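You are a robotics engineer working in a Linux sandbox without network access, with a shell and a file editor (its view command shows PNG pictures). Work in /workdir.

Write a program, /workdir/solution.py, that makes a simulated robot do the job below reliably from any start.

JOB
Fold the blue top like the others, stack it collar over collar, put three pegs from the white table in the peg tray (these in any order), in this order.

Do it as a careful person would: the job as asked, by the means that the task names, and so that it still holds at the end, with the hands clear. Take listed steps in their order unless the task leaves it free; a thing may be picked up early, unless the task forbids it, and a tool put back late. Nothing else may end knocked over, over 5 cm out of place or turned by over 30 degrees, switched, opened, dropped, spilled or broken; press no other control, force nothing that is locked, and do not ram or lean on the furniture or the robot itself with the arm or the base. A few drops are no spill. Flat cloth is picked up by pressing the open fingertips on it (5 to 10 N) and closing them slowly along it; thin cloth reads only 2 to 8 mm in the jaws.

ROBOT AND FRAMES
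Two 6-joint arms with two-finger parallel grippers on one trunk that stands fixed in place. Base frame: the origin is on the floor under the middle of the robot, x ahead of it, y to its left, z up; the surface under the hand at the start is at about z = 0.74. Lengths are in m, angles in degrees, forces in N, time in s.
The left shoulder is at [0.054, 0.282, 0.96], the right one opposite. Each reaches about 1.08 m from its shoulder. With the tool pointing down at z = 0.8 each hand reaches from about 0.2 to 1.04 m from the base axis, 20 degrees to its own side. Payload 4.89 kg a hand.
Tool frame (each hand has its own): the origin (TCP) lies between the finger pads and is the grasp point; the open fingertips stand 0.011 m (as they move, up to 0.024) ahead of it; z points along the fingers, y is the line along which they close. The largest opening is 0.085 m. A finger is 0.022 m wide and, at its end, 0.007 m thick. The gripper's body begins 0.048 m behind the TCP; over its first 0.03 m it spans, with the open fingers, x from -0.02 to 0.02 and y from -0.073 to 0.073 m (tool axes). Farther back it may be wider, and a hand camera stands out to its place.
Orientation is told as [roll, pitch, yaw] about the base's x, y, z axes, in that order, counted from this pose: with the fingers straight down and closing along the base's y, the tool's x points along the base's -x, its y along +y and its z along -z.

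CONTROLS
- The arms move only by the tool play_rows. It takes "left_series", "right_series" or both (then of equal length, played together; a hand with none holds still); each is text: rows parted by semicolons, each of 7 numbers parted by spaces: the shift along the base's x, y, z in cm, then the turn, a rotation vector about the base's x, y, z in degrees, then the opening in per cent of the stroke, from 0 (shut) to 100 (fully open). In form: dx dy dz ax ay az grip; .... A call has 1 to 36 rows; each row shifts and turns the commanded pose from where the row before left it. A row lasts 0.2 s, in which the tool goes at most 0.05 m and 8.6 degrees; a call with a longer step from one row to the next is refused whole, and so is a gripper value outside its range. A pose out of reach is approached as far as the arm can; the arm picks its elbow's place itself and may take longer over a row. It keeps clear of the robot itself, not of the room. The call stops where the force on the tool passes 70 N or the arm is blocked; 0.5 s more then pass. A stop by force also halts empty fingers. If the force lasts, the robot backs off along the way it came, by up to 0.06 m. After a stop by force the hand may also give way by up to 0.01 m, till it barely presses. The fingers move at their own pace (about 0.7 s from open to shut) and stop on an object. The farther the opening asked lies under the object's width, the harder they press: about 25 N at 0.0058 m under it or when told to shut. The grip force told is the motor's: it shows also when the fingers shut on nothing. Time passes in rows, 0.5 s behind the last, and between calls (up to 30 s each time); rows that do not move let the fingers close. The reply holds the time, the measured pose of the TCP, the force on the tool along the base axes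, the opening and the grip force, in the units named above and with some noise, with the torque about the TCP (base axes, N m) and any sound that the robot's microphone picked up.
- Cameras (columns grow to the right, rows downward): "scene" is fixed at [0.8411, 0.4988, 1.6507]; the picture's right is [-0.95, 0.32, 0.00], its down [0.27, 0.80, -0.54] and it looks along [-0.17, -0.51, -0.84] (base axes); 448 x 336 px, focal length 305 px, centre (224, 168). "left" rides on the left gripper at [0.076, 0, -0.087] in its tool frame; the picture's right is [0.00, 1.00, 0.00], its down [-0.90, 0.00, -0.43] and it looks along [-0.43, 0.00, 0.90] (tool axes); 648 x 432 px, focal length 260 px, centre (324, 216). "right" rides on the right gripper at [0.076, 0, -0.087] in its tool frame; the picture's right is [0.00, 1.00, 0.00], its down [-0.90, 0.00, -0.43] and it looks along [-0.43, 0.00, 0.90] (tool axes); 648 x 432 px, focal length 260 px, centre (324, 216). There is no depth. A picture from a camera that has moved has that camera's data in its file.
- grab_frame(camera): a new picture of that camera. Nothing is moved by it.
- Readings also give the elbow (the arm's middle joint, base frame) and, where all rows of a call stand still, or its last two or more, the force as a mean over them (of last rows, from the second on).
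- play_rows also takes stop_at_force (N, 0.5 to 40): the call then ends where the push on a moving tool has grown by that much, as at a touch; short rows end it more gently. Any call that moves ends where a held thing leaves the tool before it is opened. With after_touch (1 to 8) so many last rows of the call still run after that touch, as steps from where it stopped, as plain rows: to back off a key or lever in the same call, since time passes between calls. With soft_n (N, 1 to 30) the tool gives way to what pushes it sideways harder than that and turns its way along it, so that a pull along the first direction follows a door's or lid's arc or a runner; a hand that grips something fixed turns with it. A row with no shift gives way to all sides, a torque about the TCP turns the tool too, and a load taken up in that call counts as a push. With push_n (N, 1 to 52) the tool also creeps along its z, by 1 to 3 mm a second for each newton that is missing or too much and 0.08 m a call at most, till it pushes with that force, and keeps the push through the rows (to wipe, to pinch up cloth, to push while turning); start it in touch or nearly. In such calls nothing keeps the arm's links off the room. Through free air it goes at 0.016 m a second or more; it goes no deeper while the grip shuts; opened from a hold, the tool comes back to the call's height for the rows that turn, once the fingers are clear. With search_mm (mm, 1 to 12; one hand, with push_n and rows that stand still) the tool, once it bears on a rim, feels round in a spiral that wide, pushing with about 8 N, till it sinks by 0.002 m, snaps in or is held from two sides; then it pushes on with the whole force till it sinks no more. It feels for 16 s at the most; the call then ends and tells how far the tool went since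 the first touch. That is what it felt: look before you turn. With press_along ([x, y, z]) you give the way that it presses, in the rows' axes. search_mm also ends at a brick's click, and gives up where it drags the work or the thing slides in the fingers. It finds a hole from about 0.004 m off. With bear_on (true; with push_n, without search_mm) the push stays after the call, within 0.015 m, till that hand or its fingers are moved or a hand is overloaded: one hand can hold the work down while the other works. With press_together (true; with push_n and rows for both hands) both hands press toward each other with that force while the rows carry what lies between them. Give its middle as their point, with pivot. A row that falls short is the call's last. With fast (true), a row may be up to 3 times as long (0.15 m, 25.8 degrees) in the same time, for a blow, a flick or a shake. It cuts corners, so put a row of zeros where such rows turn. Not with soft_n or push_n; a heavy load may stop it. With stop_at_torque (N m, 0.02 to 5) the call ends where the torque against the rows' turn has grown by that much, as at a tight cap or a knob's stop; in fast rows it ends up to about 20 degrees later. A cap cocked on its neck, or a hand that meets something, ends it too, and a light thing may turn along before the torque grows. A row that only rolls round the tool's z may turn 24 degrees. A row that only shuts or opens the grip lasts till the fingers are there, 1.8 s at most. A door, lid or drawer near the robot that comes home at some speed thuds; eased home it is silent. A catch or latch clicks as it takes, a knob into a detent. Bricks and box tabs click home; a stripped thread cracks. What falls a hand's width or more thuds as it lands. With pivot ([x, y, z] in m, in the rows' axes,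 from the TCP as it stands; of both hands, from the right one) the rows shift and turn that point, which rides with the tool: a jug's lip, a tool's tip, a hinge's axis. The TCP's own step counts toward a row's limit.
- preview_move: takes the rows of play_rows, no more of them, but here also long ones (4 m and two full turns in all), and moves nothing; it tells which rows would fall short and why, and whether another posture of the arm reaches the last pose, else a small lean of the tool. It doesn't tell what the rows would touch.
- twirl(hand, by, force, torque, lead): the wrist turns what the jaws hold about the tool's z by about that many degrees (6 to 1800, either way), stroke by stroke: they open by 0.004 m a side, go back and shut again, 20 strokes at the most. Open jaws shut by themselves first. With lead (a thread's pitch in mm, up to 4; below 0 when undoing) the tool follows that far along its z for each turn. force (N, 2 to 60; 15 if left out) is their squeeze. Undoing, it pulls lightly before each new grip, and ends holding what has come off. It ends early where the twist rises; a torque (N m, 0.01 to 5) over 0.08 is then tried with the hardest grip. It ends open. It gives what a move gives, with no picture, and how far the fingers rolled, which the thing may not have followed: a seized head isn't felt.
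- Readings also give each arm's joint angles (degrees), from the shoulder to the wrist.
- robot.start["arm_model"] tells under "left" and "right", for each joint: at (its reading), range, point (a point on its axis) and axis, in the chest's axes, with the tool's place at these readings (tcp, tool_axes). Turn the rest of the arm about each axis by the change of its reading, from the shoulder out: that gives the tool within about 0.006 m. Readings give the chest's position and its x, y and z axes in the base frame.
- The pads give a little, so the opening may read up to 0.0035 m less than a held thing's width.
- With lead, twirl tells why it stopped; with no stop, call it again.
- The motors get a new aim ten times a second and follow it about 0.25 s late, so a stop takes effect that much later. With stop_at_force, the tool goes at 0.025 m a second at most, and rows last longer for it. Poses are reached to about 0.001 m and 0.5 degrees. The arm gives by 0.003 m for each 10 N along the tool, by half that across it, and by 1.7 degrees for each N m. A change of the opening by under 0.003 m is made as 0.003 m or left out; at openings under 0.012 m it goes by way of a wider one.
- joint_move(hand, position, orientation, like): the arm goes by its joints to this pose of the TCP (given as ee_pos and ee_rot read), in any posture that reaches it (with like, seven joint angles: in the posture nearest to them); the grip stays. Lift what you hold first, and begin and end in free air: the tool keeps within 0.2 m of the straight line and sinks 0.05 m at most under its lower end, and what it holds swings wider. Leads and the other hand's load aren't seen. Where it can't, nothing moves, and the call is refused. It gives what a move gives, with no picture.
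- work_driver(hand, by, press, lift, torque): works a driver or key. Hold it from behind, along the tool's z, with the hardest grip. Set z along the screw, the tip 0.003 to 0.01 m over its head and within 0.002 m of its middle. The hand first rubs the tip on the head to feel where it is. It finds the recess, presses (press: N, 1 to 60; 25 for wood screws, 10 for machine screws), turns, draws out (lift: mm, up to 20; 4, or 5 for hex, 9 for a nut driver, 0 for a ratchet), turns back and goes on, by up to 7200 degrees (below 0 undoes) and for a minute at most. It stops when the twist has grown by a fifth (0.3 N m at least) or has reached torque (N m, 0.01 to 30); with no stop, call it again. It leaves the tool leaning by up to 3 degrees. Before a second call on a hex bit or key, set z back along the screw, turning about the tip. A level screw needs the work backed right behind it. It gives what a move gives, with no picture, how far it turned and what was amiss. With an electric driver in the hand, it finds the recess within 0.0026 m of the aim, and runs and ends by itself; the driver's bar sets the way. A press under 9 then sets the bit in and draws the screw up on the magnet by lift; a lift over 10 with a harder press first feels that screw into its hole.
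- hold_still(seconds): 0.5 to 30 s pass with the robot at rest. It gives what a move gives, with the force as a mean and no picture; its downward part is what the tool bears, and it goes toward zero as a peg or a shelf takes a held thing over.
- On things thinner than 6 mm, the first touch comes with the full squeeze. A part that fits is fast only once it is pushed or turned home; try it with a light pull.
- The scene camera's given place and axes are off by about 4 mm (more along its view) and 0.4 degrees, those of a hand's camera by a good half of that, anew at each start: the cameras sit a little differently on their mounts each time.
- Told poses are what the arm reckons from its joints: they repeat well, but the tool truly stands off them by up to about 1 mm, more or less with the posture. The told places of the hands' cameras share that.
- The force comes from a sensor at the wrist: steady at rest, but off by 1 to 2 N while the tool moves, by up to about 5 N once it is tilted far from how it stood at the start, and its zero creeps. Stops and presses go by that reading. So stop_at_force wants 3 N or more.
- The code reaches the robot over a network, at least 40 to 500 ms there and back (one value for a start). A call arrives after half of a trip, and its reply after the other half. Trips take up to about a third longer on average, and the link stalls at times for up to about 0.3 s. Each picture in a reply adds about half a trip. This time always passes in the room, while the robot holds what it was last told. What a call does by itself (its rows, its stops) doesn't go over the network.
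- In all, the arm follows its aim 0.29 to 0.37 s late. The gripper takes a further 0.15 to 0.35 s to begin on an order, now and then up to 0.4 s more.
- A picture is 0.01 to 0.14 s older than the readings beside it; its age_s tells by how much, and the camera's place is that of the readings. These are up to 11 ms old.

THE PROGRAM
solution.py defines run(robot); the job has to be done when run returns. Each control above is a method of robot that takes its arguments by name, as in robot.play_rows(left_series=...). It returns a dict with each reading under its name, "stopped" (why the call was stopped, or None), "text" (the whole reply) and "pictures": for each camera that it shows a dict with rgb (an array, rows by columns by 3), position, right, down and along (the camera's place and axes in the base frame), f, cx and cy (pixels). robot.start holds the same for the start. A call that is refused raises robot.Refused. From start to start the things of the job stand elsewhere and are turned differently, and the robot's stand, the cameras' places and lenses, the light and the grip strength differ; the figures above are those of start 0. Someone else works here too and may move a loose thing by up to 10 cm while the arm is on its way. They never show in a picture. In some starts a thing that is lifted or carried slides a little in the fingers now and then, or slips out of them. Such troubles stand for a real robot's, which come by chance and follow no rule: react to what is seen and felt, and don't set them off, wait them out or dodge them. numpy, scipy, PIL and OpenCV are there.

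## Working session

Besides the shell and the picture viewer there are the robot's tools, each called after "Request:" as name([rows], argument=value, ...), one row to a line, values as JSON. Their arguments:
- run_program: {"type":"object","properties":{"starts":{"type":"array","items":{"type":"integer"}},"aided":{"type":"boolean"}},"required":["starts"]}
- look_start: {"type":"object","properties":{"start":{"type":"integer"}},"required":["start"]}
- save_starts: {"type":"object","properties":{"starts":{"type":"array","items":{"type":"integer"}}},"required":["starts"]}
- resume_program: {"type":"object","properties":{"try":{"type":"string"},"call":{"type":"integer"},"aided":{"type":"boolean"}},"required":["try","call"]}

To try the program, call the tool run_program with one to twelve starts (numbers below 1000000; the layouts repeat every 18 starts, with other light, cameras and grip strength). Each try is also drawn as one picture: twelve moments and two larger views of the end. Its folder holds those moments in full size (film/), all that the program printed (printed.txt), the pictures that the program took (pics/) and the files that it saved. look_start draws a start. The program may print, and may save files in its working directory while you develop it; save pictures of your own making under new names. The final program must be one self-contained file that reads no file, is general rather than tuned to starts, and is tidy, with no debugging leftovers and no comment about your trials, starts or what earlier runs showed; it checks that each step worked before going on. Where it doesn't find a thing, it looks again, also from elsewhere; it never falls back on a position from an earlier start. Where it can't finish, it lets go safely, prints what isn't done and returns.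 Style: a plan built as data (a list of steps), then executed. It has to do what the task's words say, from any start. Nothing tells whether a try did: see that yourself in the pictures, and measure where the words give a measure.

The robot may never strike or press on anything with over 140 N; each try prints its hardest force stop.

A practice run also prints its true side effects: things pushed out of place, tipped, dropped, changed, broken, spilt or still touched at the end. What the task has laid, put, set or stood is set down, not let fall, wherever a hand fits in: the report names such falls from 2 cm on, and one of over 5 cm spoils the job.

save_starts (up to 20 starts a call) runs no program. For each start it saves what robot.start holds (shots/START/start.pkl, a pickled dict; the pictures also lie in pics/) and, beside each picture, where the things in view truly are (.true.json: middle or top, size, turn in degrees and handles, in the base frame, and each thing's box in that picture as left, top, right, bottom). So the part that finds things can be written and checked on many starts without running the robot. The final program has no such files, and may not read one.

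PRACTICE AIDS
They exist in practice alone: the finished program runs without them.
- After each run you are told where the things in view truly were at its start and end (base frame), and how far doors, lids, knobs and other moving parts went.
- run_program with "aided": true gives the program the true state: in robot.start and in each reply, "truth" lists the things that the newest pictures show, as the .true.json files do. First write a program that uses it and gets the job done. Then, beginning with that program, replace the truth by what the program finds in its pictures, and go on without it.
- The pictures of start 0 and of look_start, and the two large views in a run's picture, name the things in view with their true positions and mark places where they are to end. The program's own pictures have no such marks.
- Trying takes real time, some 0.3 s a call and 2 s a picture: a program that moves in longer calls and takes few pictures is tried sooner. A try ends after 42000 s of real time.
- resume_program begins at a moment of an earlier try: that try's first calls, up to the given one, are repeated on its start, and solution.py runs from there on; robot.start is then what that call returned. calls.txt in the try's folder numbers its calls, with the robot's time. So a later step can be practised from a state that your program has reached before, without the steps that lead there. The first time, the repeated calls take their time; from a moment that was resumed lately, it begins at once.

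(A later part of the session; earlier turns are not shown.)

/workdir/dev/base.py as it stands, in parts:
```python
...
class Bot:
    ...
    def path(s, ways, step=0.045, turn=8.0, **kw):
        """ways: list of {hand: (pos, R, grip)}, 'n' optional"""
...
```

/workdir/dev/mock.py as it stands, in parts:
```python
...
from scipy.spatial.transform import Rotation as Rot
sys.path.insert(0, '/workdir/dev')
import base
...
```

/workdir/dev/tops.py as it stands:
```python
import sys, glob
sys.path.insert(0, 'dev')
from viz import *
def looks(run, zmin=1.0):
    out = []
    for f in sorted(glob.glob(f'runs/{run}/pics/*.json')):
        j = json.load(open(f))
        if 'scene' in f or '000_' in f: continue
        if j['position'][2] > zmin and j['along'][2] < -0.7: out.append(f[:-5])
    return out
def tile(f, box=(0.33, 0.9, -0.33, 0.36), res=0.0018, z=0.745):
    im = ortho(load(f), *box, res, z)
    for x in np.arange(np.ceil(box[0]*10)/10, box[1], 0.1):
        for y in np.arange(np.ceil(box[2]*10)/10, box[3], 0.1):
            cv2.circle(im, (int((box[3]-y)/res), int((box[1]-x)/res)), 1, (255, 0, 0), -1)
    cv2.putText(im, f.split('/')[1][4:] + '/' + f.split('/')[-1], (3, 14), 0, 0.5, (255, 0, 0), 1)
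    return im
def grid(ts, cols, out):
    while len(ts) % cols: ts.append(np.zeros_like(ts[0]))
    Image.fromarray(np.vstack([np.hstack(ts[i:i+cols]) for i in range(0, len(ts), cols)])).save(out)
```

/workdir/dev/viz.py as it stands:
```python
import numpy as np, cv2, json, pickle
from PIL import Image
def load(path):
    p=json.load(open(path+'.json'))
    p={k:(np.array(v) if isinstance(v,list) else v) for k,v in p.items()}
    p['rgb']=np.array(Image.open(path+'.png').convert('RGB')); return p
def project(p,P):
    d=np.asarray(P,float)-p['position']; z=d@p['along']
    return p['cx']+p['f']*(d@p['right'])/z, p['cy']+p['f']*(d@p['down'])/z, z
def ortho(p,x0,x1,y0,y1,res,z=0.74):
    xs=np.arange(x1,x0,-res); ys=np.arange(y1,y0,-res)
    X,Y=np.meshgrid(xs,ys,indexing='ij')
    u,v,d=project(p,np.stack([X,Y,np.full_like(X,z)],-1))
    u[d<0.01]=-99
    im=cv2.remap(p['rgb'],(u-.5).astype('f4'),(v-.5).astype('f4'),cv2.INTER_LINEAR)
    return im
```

```bash
cd /workdir; cat > dev/stages.py <<'E'
import sys, re; sys.path.insert(0,'/workdir/dev')
from tops import *
def stages(run):
    """[(tag, [picture paths])] from the log and the pictures"""
    tags=[l.split()[0] for l in open(f'runs/{run}/log.txt') if ' area ' in l and ' moon ' in l]
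    fs=sorted(f[:-5] for f in glob.glob(f'runs/{run}/pics/*.json') if 'scene' not in f and '/000_' not in f)
    need=sum(1 if t in('lay1','lay2','diag','end') else 2 for t in tags); fs=fs[len(fs)-need:]; out=[]
    for t in tags:
        n=1 if t in('lay1','lay2','diag','end') else 2
        out.append((t,fs[:n])); fs=fs[n:]
    return out
def pair(fs,box,res,z=0.745,tag=''):
    T=[tile(f,box,res,z) for f in fs]
    if len(T)==1: im=T[0]
    else:
        w=T[0].shape[1]//2; im=np.hstack([T[0][:,:w],T[1][:,w:]])
    im=np.ascontiguousarray(im); cv2.putText(im,tag,(3,30),0,0.5,(255,0,0),1); return im
E
cat > /tmp/v10.py <<'E'
import sys; sys.path.insert(0,'dev')
from stages import *
S=[1,19,37,55,73,91,109,127,145,163,181,199]
box=(0.32,0.97,-0.24,0.41)
for name,ss in (('a',S[:4]),('b',S[4:8]),('c',S[8:])):
    ts=[]
    for s in ss:
        st=[x for x in stages(f'010_start{s}') if x[0] in('side','flat','fold')]
        row=[pair(f,box,0.0018,tag=t)[:361,:361] for t,f in st]
        ts+=(row+[np.zeros_like(row[0])]*5)[:5]
    grid(ts,5,f'/tmp/g{name}.png')
E
python3 /tmp/v10.py; grep -h "^variant\|^whole\|^flat area\|^strip\|^bundle\|^final\|Error" runs/010_start{1,19,37,55,73,91,109,127,145,163,181,199}/log.txt | sed 's/(\[\[.*\]\], //' | cut -c1-130; tail -3 runs/010_start19/log.txt | cut -c1-100
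```

```text
variant 0 ('A', 'lift', 0.032, 50, 0, 0, 'a')
flat area 0.152 moon 0 [0.61, 0.277, 0.749], 0.84, 0.766)
whole [0.60295475 0.3062612 ] 275.1441352278696 0.530373831775701
flat area 0.162 moon 0 [0.602, 0.294, 0.742], 0.89, 0.762)
whole [0.59875952 0.30209185] 277.68294826331913 0.647196261682243
strip [0.62907616 0.06725952] -82.87493499043438 0.4787741924430271 0.21722024012011049
bundle [0.61269779 0.18789801] 98.29714381589382 [0.22980641 0.22294868] 0.9742551900775802
final [ 0.02033265 -0.01009101] 14.659874967536851 [0.2273989  0.22830028] 0.8774303583610499 [([0.72, -0.38, 0.771], -111.0), ([0
variant 1 ('A', 'wipe', 0.032, 0, 0, 1, 'low')
flat area 0.130 moon 0 [0.652, 0.325, 0.742], 0.73, 0.79)
whole [0.66129843 0.33657069] 249.8964133169903 0.4158878504672897
flat area 0.148 moon 0 [0.664, 0.35, 0.742], 0.83, 0.78)
whole [0.67495742 0.36611108] 248.1997949678871 0.5841121495327103
strip [0.58417241 0.14860642] -115.76932261393156 0.46611309476702334 0.21918134332989864
bundle [0.62114733 0.22730758] 90.97102396519433 [0.29241667 0.28152235] 0.7945401719729162
bundle [ 0.66557695 -0.06043343] -23.818650132992573 [0.32621709 0.26021625] 0.8798992861855895
final [-0.01463841  0.06665677] 39.22509053444152 [0.25909607 0.30668237] 0.7996959782364726 [([0.72, -0.38, 0.771], -110.0), ([0.
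variant 2 ('A', 'lift', 0.026, 25, 1, 0, 'c')
flat area 0.143 moon 0 [0.693, 0.222, 0.742], 0.78, 0.775)
whole [0.69410753 0.23127962] 264.5355519892606 0.45093457943925236
flat area 0.148 moon 0 [0.692, 0.244, 0.742], 0.81, 0.776)
whole [0.68642968 0.25312001] 265.1341467523312 0.6004672897196262
strip [0.66  0.034] -90.00000000000001 0.44799999999999995 0.2285714285714288
bundle [0.65660313 0.13646392] 85.68397374723686 [0.22841394 0.24757815] 0.9274574974860954
final [-0.0232186   0.06606737] 21.0 [0.15510204 0.37142857] 0.7663342105263145 [([0.72, -0.38, 0.771], -111.0), ([0.715, -0.385, 
variant 3 ('A', 'high', 0.04, 25, 0, 1, 'a')
flat area 0.161 moon 0 [0.619, 0.288, 0.746], 0.88, 0.768)
whole [0.62016751 0.30751101] 273.083642939512 0.7733644859813084
flat area 0.164 moon 0 [0.641, 0.293, 0.744], 0.89, 0.763)
whole [0.63893573 0.31300179] 273.25475083891456 0.7897196261682243
strip [0.65135803 0.06473446] -86.72951005053531 0.48075858857232834 0.21731312987184315
bundle [0.64895076 0.18354247] 93.46824738348174 [0.22772068 0.21966247] 0.9879714638253231
bundle [ 0.67304174 -0.01774048] -15.708643426220753 [0.24641163 0.2214048 ] 0.9508636669664418
final [ 0.00374568 -0.00306114] -5.564880422349468 [0.2363842  0.18618671] 0.932208859644752 [([0.72, -0.38, 0.771], -111.0), ([0.
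variant 4 ('A', 'lift', 0.026, 0, 0, 0, 'a')
flat area 0.155 moon 0 [0.625, 0.286, 0.744], 0.85, 0.776)
whole [0.62643204 0.31156386] 272.4015366316167 0.6705607476635514
flat area 0.156 moon 0 [0.654, 0.295, 0.747], 0.86, 0.771)
whole [0.65129337 0.32676949] 273.8170829204773 0.6074766355140186
strip [0.66222112 0.07184148] -82.405342511669 0.4794900049888535 0.2296681858574931
bundle [0.65448824 0.19365294] 94.39869665378201 [0.23275039 0.23008948] 0.9403695172909126
final [0.00773244 0.01003197] 43.38013854959841 [0.20780281 0.24647833] 0.8403149775021261 [([0.72, -0.38, 0.771], -111.0), ([0.71
variant 5 ('A', 'wipe', 0.032, 25, 0, 0, 't')
flat area 0.145 moon 0 [0.631, 0.275, 0.753], 0.82, 0.776)
whole [0.62333413 0.30898193] 272.10781487936276 0.48364485981308414
flat area 0.154 moon 0 [0.647, 0.282, 0.745], 0.86, 0.769)
whole [0.64237091 0.29023984] 271.2687417242337 0.5771028037383178
strip [0.64254767 0.05914155] -86.82020469928572 0.47060766966961576 0.21384250487898843
bundle [0.63543444 0.17322132] 95.19440736757227 [0.22245923 0.22042682] 0.9840937122277208
final [-0.02657233 -0.00981861] -0.037482003448587875 [0.2206593  0.20996613] 0.8981463467775982 [([0.72, -0.38, 0.771], -111.0), 
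variant 6 ('A', 'lift', 0.04, 50, 1, 1, 'low')
flat area 0.147 moon 0 [0.695, 0.231, 0.746], 0.8, 0.769)
whole [0.69059546 0.24509879] 263.4603541716005 0.4766355140186916
flat area 0.151 moon 0 [0.693, 0.247, 0.742], 0.82, 0.771)
whole [0.69677342 0.26290459] 263.6339745591623 0.5794392523364486
strip [0.66139289 0.0376543 ] -96.96346835635718 0.46497219689436053 0.2200961641363647
bundle [0.67483591 0.14590611] 81.469240089 [0.22214436 0.22977634] 0.9767351659750207
bundle [ 0.6724 -0.0162] -26.56505117707799 [0.23090824 0.25920135] 0.9338410343483813
final [-0.00739259  0.00146723] 8.471210901715963 [0.23034031 0.24096545] 0.9471740233000708 [([0.716, -0.404, 0.771], -106.0), ([
variant 7 ('A', 'lift', 0.032, 50, 0, 1, 'c')
flat area 0.163 moon 0 [0.63, 0.295, 0.742], 0.88, 0.772)
whole [0.6361442  0.30910872] 271.72731055521257 0.7990654205607477
flat area 0.165 moon 0 [0.658, 0.303, 0.742], 0.9, 0.771)
whole [0.66106701 0.31910286] 272.59719373965896 0.8107476635514018
strip [0.673 0.076] -90.00000000000001 0.4780000000000001 0.2183673469387757
bundle [0.672 0.188] 90.0 [0.2244898  0.22857143] 0.9813697727272709
bundle [ 0.67180396 -0.0284396 ] -12.724361700994912 [0.23471076 0.24074577] 0.9414992297882797
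final [-0.00273351  0.03479309] -7.4429309731225075 [0.20497522 0.29238103] 0.8997033404238708 [([0.72, -0.38, 0.771], -111.0), ([
variant 8 ('B', 'flip', 0.032, 0, 0, 1, 'low')
flat area 0.126 moon 0 [0.595, 0.36, 0.742], 0.71, 0.778)
whole [ 0.66018788 -0.07509274] 110.07904178639569 0.338785046728972
flat area 0.140 moon 0 [0.674, 0.337, 0.742], 0.78, 0.774)
whole [ 0.68577715 -0.02697658] 111.20318923025273 0.3247663551401869
strip [0.61311652 0.16806597] 114.7563147776292 0.45901717781366735 0.22703463659585935
    raise RuntimeError('pinch failed')
RuntimeError: pinch failed
variant 9 ('B', 'flip', 0.04, 0, 0, 1, 'a')
flat area 0.159 moon 249 [0.633, -0.138, 0.748], 0.87, 0.775)
whole [ 0.63206202 -0.16603573] 88.68175512183166 0.6612149532710281
flat area 0.158 moon 247 [0.581, -0.135, 0.746], 0.87, 0.774)
whole [ 0.57653417 -0.15857152] 82.11596190205908 0.572429906542056
strip [0.61391587 0.08812559] 85.31409415023569 0.463298706925526 0.24313772916644288
bundle [ 0.67226909 -0.01099826] -25.559962547251203 [0.24132931 0.31343841] 0.8946367531765812
final [ 0.01656419 -0.01533087] 1.6154829223501892 [0.24660168 0.21333619] 0.820847147087476 [([0.72, -0.38, 0.771], -111.0), ([0.
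variant 10 ('B', 'flip', 0.026, 0, 0, 1, 'c')
flat area 0.112 moon 0 [0.603, 0.32, 0.742], 0.63, 0.787)
whole [ 0.64844836 -0.11055052] 104.42312599690287 0.3060747663551402
flat area 0.138 moon 0 [0.683, 0.288, 0.742], 0.76, 0.78)
whole [ 0.66306061 -0.06670209] 104.90888294816082 0.3364485981308411
    raise RuntimeError('pinch failed')
RuntimeError: pinch failed
variant 11 ('A', 'hang', 0.032, 25, 0, 1, 'low')
flat area 0.130 moon 0 [0.654, 0.322, 0.742], 0.73, 0.788)
whole [0.65539455 0.33292679] 251.244018969485 0.5373831775700935
flat area 0.139 moon 0 [0.666, 0.341, 0.742], 0.78, 0.782)
whole [0.66644921 0.35879083] 253.5991995544035 0.5537383177570093
strip [0.61125247 0.14315962] -104.38139407312869 0.44598277864924285 0.2342458339875178
bundle [0.63652305 0.24492058] 70.86637987834287 [0.22389435 0.24931265] 0.9601629101479423
bundle [0.63410782 0.24488241] -21.03753895152488 [0.24952559 0.22534946] 0.9675894841972983
final [-0.00516891  0.01549767] -0.8014171320844099 [0.23534043 0.21868849] 0.9089453313558571 [([0.72, -0.38, 0.771], -111.0), ([
end       t=290.4 wall=9293 | l [0.55, 0.2, 1.1, -90.0, 0.0, 0.0] F[-0.4, 0.2, 0.2] w0.0833 | r [0.6
end area 0.064 moon 207 ([[0.555, -0.213, 0.742], [0.712, -0.317, 0.783], [0.719, -0.362, 0.794], [0
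final [-0.01463841  0.06665677] 39.22509053444152 [0.25909607 0.30668237] 0.7996959782364726 [([0.72
```

View /tmp/ga.png

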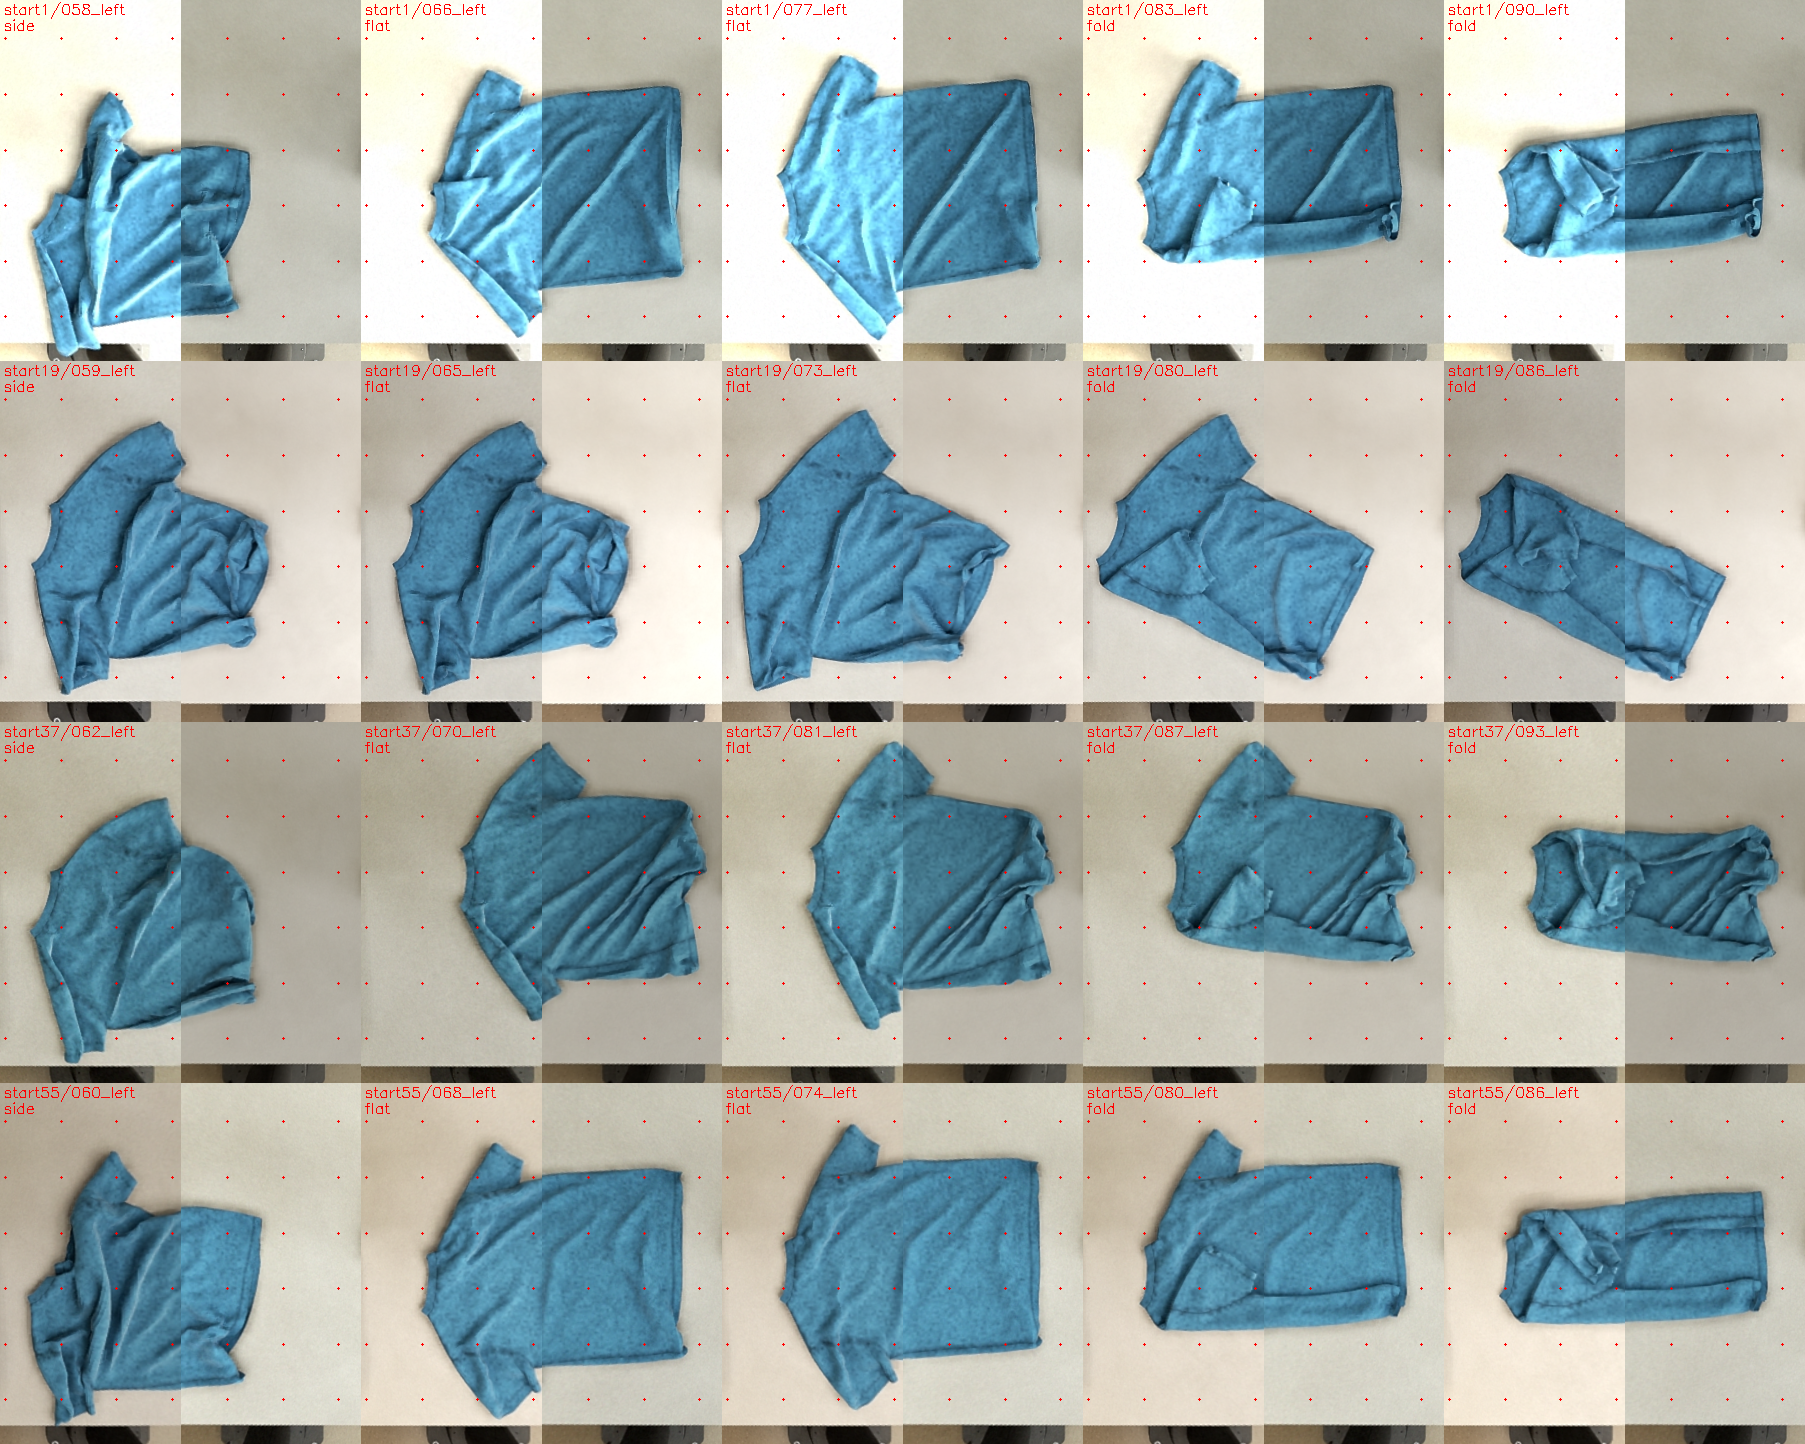

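View /tmp/gb.png

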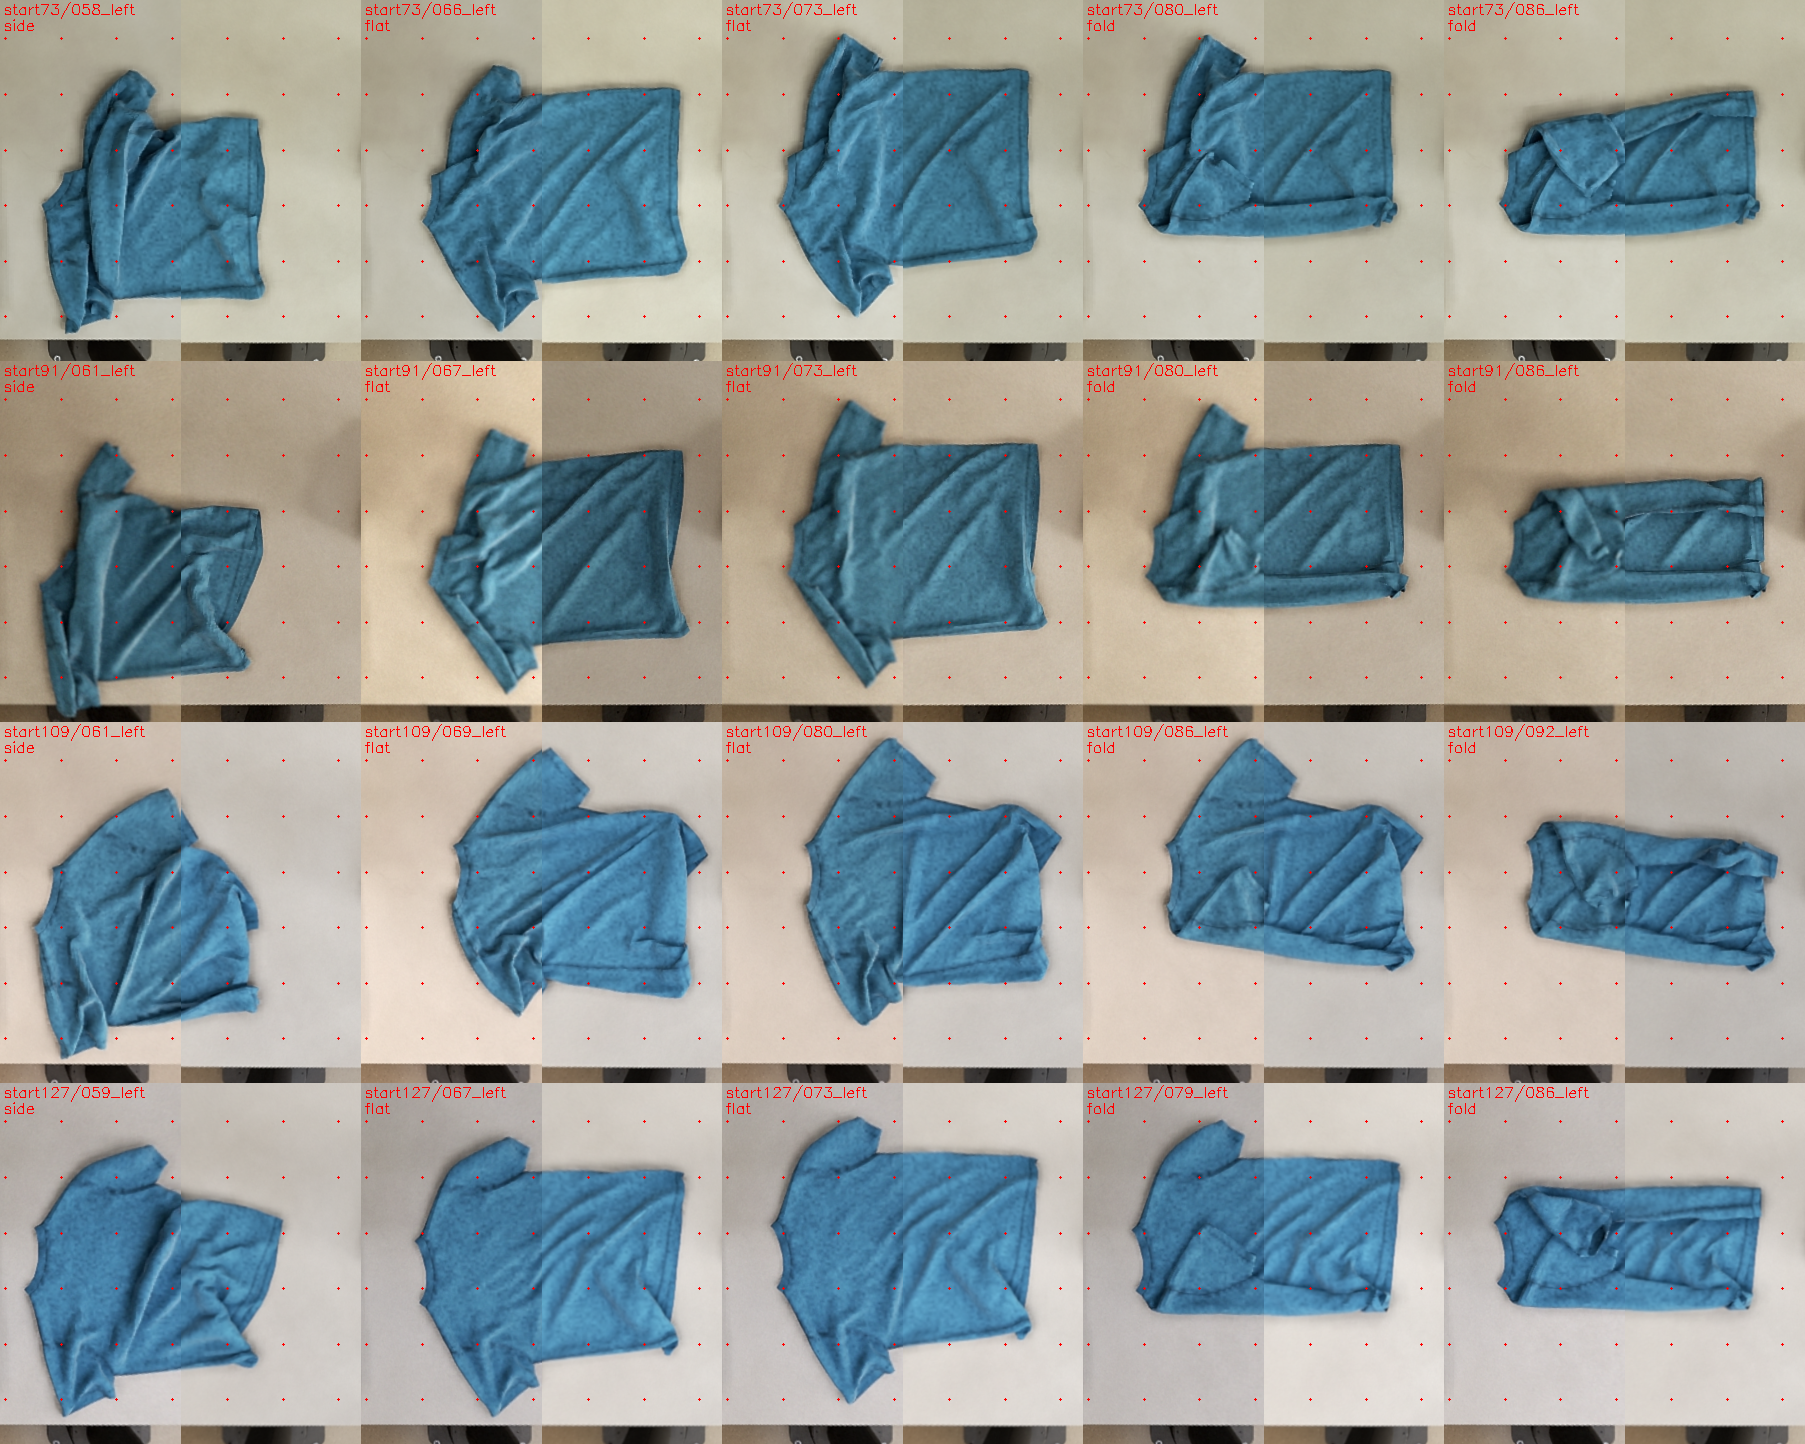

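View /tmp/gc.png

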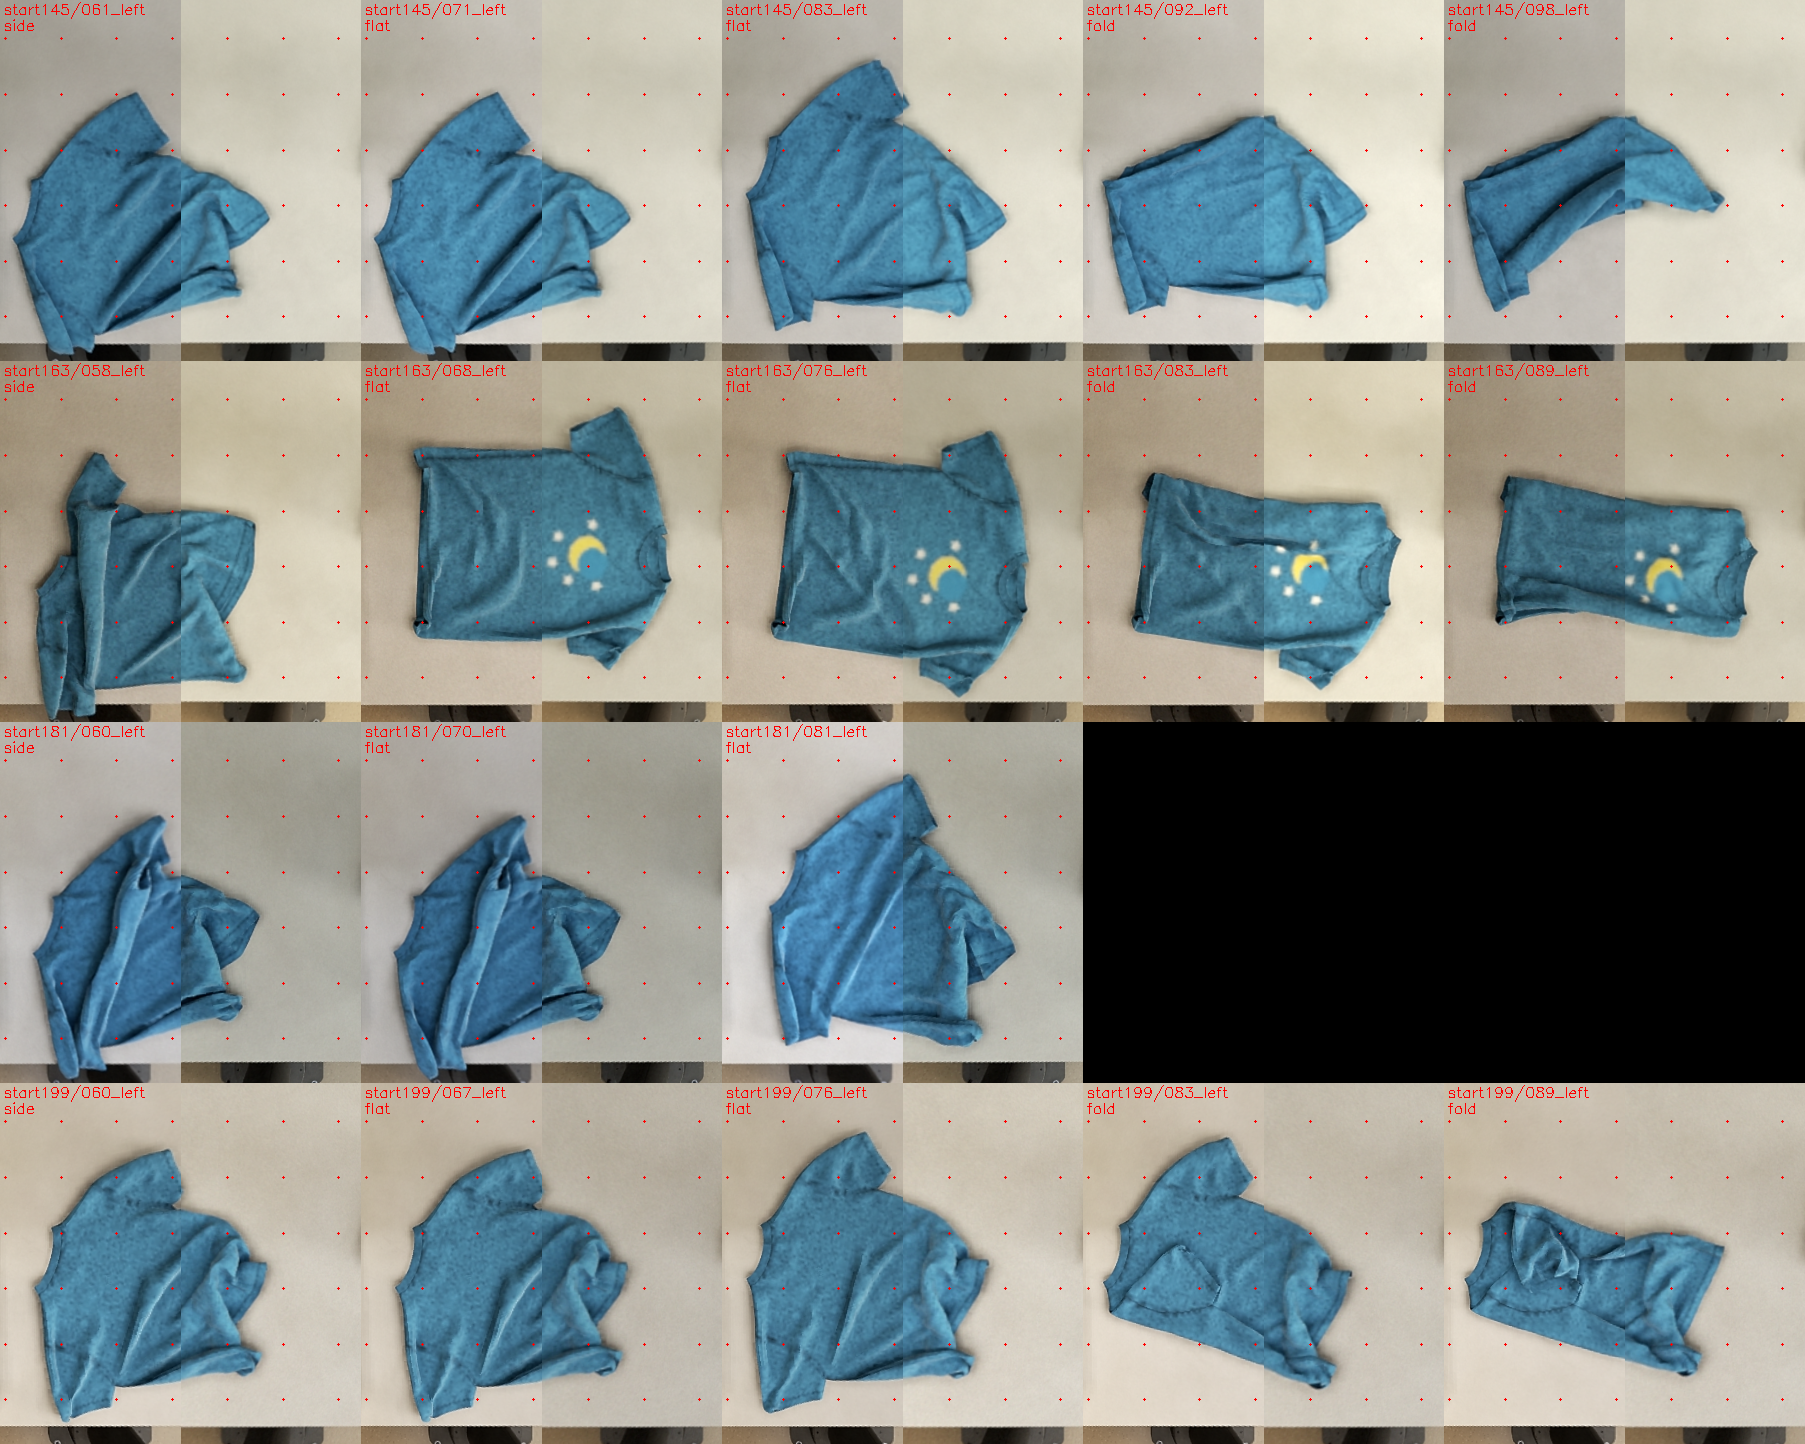

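```bash
cd /workdir; for s in 19 145 181 199; do grep -A6 "^hem " runs/010_start$s/log.txt | cut -c1-330; echo; done; grep -H "stopped\|fell" runs/010_start{1,37,55,73,91,109,127,163}/log.txt | cut -c1-280; cat > /tmp/v10.py <<'E'
import sys; sys.path.insert(0,'dev')
from stages import *
ts=[]
for s in [1,73,55,91,109,127,199,37,163,19]:
    st=[x for x in stages(f'010_start{s}') if x[0] in('half','turned','end')]
    row=[np.zeros((300,300,3),'u1')]*3
    for t,f in st:
        i=('half','turned','end').index(t)
        c=[(0.645,0.18),(0.68,-0.02),(0.72,-0.38)][i]
        row[i]=pair(f[-1:] if i else f[:1],(c[0]-.195,c[0]+.196,c[1]-.195,c[1]+.196),0.0013,[0.755,0.755,0.79][i],tag=t)[:300,:300]
    ts+=row
grid(ts,6,'/tmp/gd.png')
E
python3 /tmp/v10.py
```

```text
hem {'left': array([ 0.674, -0.068]), 'right': array([ 0.47 , -0.042])} {'left': array([-0.46860675,  0.88340688]), 'right': array([0.56791322, 0.82308844])}
touch     t=147.0 wall=5278 | l [0.657, -0.013, 0.824, 18.4, -0.19, -0.063] F[-0.9, 0.0, 0.4] w0.0241 | r [0.493, -0.022, 0.819, -26.8, 0.089, -0.045] F[0.8, 0.1, -0.1] w0.0244 the left hand fell short
wipe      t=149.9 wall=5287 | l [0.794, -0.149, 0.74, 45.0, 5.223, -2.953] F[-0.8, 1.6, 3.1] w0.0204 | r [0.496, -0.149, 0.74, -45.0, 0.0, 0.0] F[0.9, -0.2, -0.2] w0.0204 None
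flat      t=154.9 wall=5302 | l [0.62, 0.26, 1.13, -90.0, 0.0, 0.0] F[-0.5, -0.2, 0.2] w0.0851 | r [0.62, -0.12, 1.13, 90.0, 0.0, 0.0] F[-0.1, -0.3, -0.1] w0.0851 None
flat area 0.130 moon 0 ([[0.666, -0.052, 0.79], [0.499, -0.041, 0.742], [0.377, 0.291, 0.763], [0.849, 0.135, 0.748]], [0.652, 0.325, 0.742], 0.73, 0.79)
whole [0.66129843 0.33657069] 249.8964133169903 0.4158878504672897
sleeve [0.86  0.124] [-0.97598401  0.21784218] 0.055380697664136475

hem {'left': array([ 0.598, -0.062]), 'right': array([ 0.44, -0.02])} {'left': array([-0.51369724,  0.85797153]), 'right': array([0.5573259 , 0.83029383])}
press     t=160.6 wall=5477 | l [0.597, 0.011, 0.852, 9.402, -0.182, -0.74] F[0.8, 5.3, -2.2] w0.0425 | r [0.468, -0.019, 0.842, -17.599, 0.398, 0.923] F[-1.3, -5.3, 2.9] w0.0428 the left hand fell short
pinched   t=162.6 wall=5483 | l [0.597, 0.009, 0.849, 9.601, 0.035, -0.805] F[0.6, 5.1, -0.3] w0.0292 | r [0.463, -0.017, 0.821, -17.7, 0.057, 0.507] F[0.0, -3.9, 1.8] w0.0289 the left hand fell short
hemlift   t=168.3 wall=5502 | l [0.793, -0.13, 1.16, 45.0, 24.613, -13.349] F[-2.1, 0.2, 0.5] w0.0000 | r [0.497, -0.13, 1.16, -45.0, 0.0, 0.0] F[0.1, -0.1, 0.6] w0.0000 None
hemlay    t=172.6 wall=5518 | l [0.793, 0.289, 0.757, 0.0, 0.0, 0.0] F[-0.1, 0.4, 0.0] w0.0000 | r [0.497, 0.289, 0.757, 0.0, 0.0, 0.0] F[-0.2, -0.2, 0.6] w0.0000 None
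flat      t=178.1 wall=5543 | l [0.62, 0.26, 1.13, -90.0, 0.0, 0.0] F[-0.3, 0.7, -0.3] w0.0853 | r [0.62, -0.12, 1.13, 90.0, 0.0, 0.0] F[-0.3, 0.5, 0.3] w0.0853 None
flat area 0.126 moon 0 ([[0.574, -0.075, 0.743], [0.489, -0.012, 0.762], [0.335, 0.276, 0.743], [0.798, 0.175, 0.741]], [0.595, 0.36, 0.742], 0.71, 0.778)

hem {'left': array([ 0.63 , -0.048]), 'right': array([ 0.446, -0.016])} {'left': array([-0.47439013,  0.88031472]), 'right': array([0.60966632, 0.79265817])}
press     t=153.1 wall=5341 | l [0.623, -0.004, 0.83, 16.4, -0.028, 0.096] F[0.1, 0.5, 0.7] w0.0388 | r [0.46, -0.014, 0.818, -29.8, -0.186, -0.124] F[0.3, 0.4, -0.3] w0.0388 the left hand fell short
pinched   t=154.8 wall=5346 | l [0.624, -0.006, 0.825, 16.3, -0.028, 0.096] F[-0.6, 0.4, 0.4] w0.0287 | r [0.458, -0.012, 0.803, -29.7, -0.186, -0.124] F[0.8, 0.2, 0.6] w0.0287 the left hand fell short
hemlift   t=160.6 wall=5367 | l [0.793, -0.13, 1.16, 45.0, 24.613, -13.349] F[-2.5, 0.5, 0.1] w0.0000 | r [0.497, -0.13, 1.16, -45.0, 0.0, 0.0] F[0.3, -0.2, 0.1] w0.0000 None
hemlay    t=165.3 wall=5383 | l [0.793, 0.289, 0.757, 0.0, 0.0, 0.0] F[-0.7, -0.5, 0.5] w0.0000 | r [0.497, 0.289, 0.757, 0.0, 0.0, 0.0] F[0.7, 0.1, -0.4] w0.0000 None
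flat      t=171.4 wall=5485 | l [0.62, 0.26, 1.13, -90.0, 0.0, 0.0] F[-0.6, 0.0, 0.0] w0.0851 | r [0.62, -0.12, 1.13, 90.0, 0.0, 0.0] F[0.0, 0.7, 0.0] w0.0851 None
flat area 0.112 moon 0 ([[0.606, -0.053, 0.742], [0.464, -0.018, 0.742], [0.335, 0.273, 0.746], [0.787, 0.132, 0.741]], [0.603, 0.32, 0.742], 0.63, 0.787)

hem {'left': array([ 0.644, -0.068]), 'right': array([ 0.456, -0.046])} {'left': array([-0.54583941,  0.83788982]), 'right': array([0.70526216, 0.7089466 ])}
press     t=162.1 wall=5840 | l [0.64, -0.052, 0.801, 30.5, 0.086, 0.051] F[0.5, -0.1, -0.6] w0.0356 | r [0.462, -0.042, 0.796, -45.0, -0.071, -0.071] F[0.0, -0.4, 0.3] w0.0356 the left hand fell short
pinched   t=163.7 wall=5874 | l [0.639, -0.06, 0.754, 30.5, 0.0, 0.0] F[0.4, 0.2, -0.4] w0.0067 | r [0.463, -0.039, 0.754, -45.0, 0.0, 0.0] F[-0.5, -0.6, 0.4] w0.0081 None
hemlift   t=168.6 wall=5935 | l [0.793, 0.32, 1.235, 44.857, 5.725, -0.078] F[0.9, 0.1, -0.7] w0.0000 | r [0.496, 0.319, 1.218, -45.066, 16.158, 19.184] F[0.5, 0.5, -1.0] w0.0000 the left hand fell short
flat      t=177.3 wall=5970 | l [0.62, 0.26, 1.13, -90.0, 0.0, 0.0] F[0.7, 0.3, -0.6] w0.0853 | r [0.62, -0.12, 1.13, 90.0, 0.0, 0.0] F[-0.4, -1.0, 0.3] w0.0853 None
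flat area 0.130 moon 0 ([[0.643, -0.069, 0.754], [0.485, -0.057, 0.746], [0.372, 0.305, 0.764], [0.825, 0.126, 0.741]], [0.654, 0.322, 0.742], 0.73, 0.788)
whole [0.65539455 0.33292679] 251.244018969485 0.5373831775700935
```

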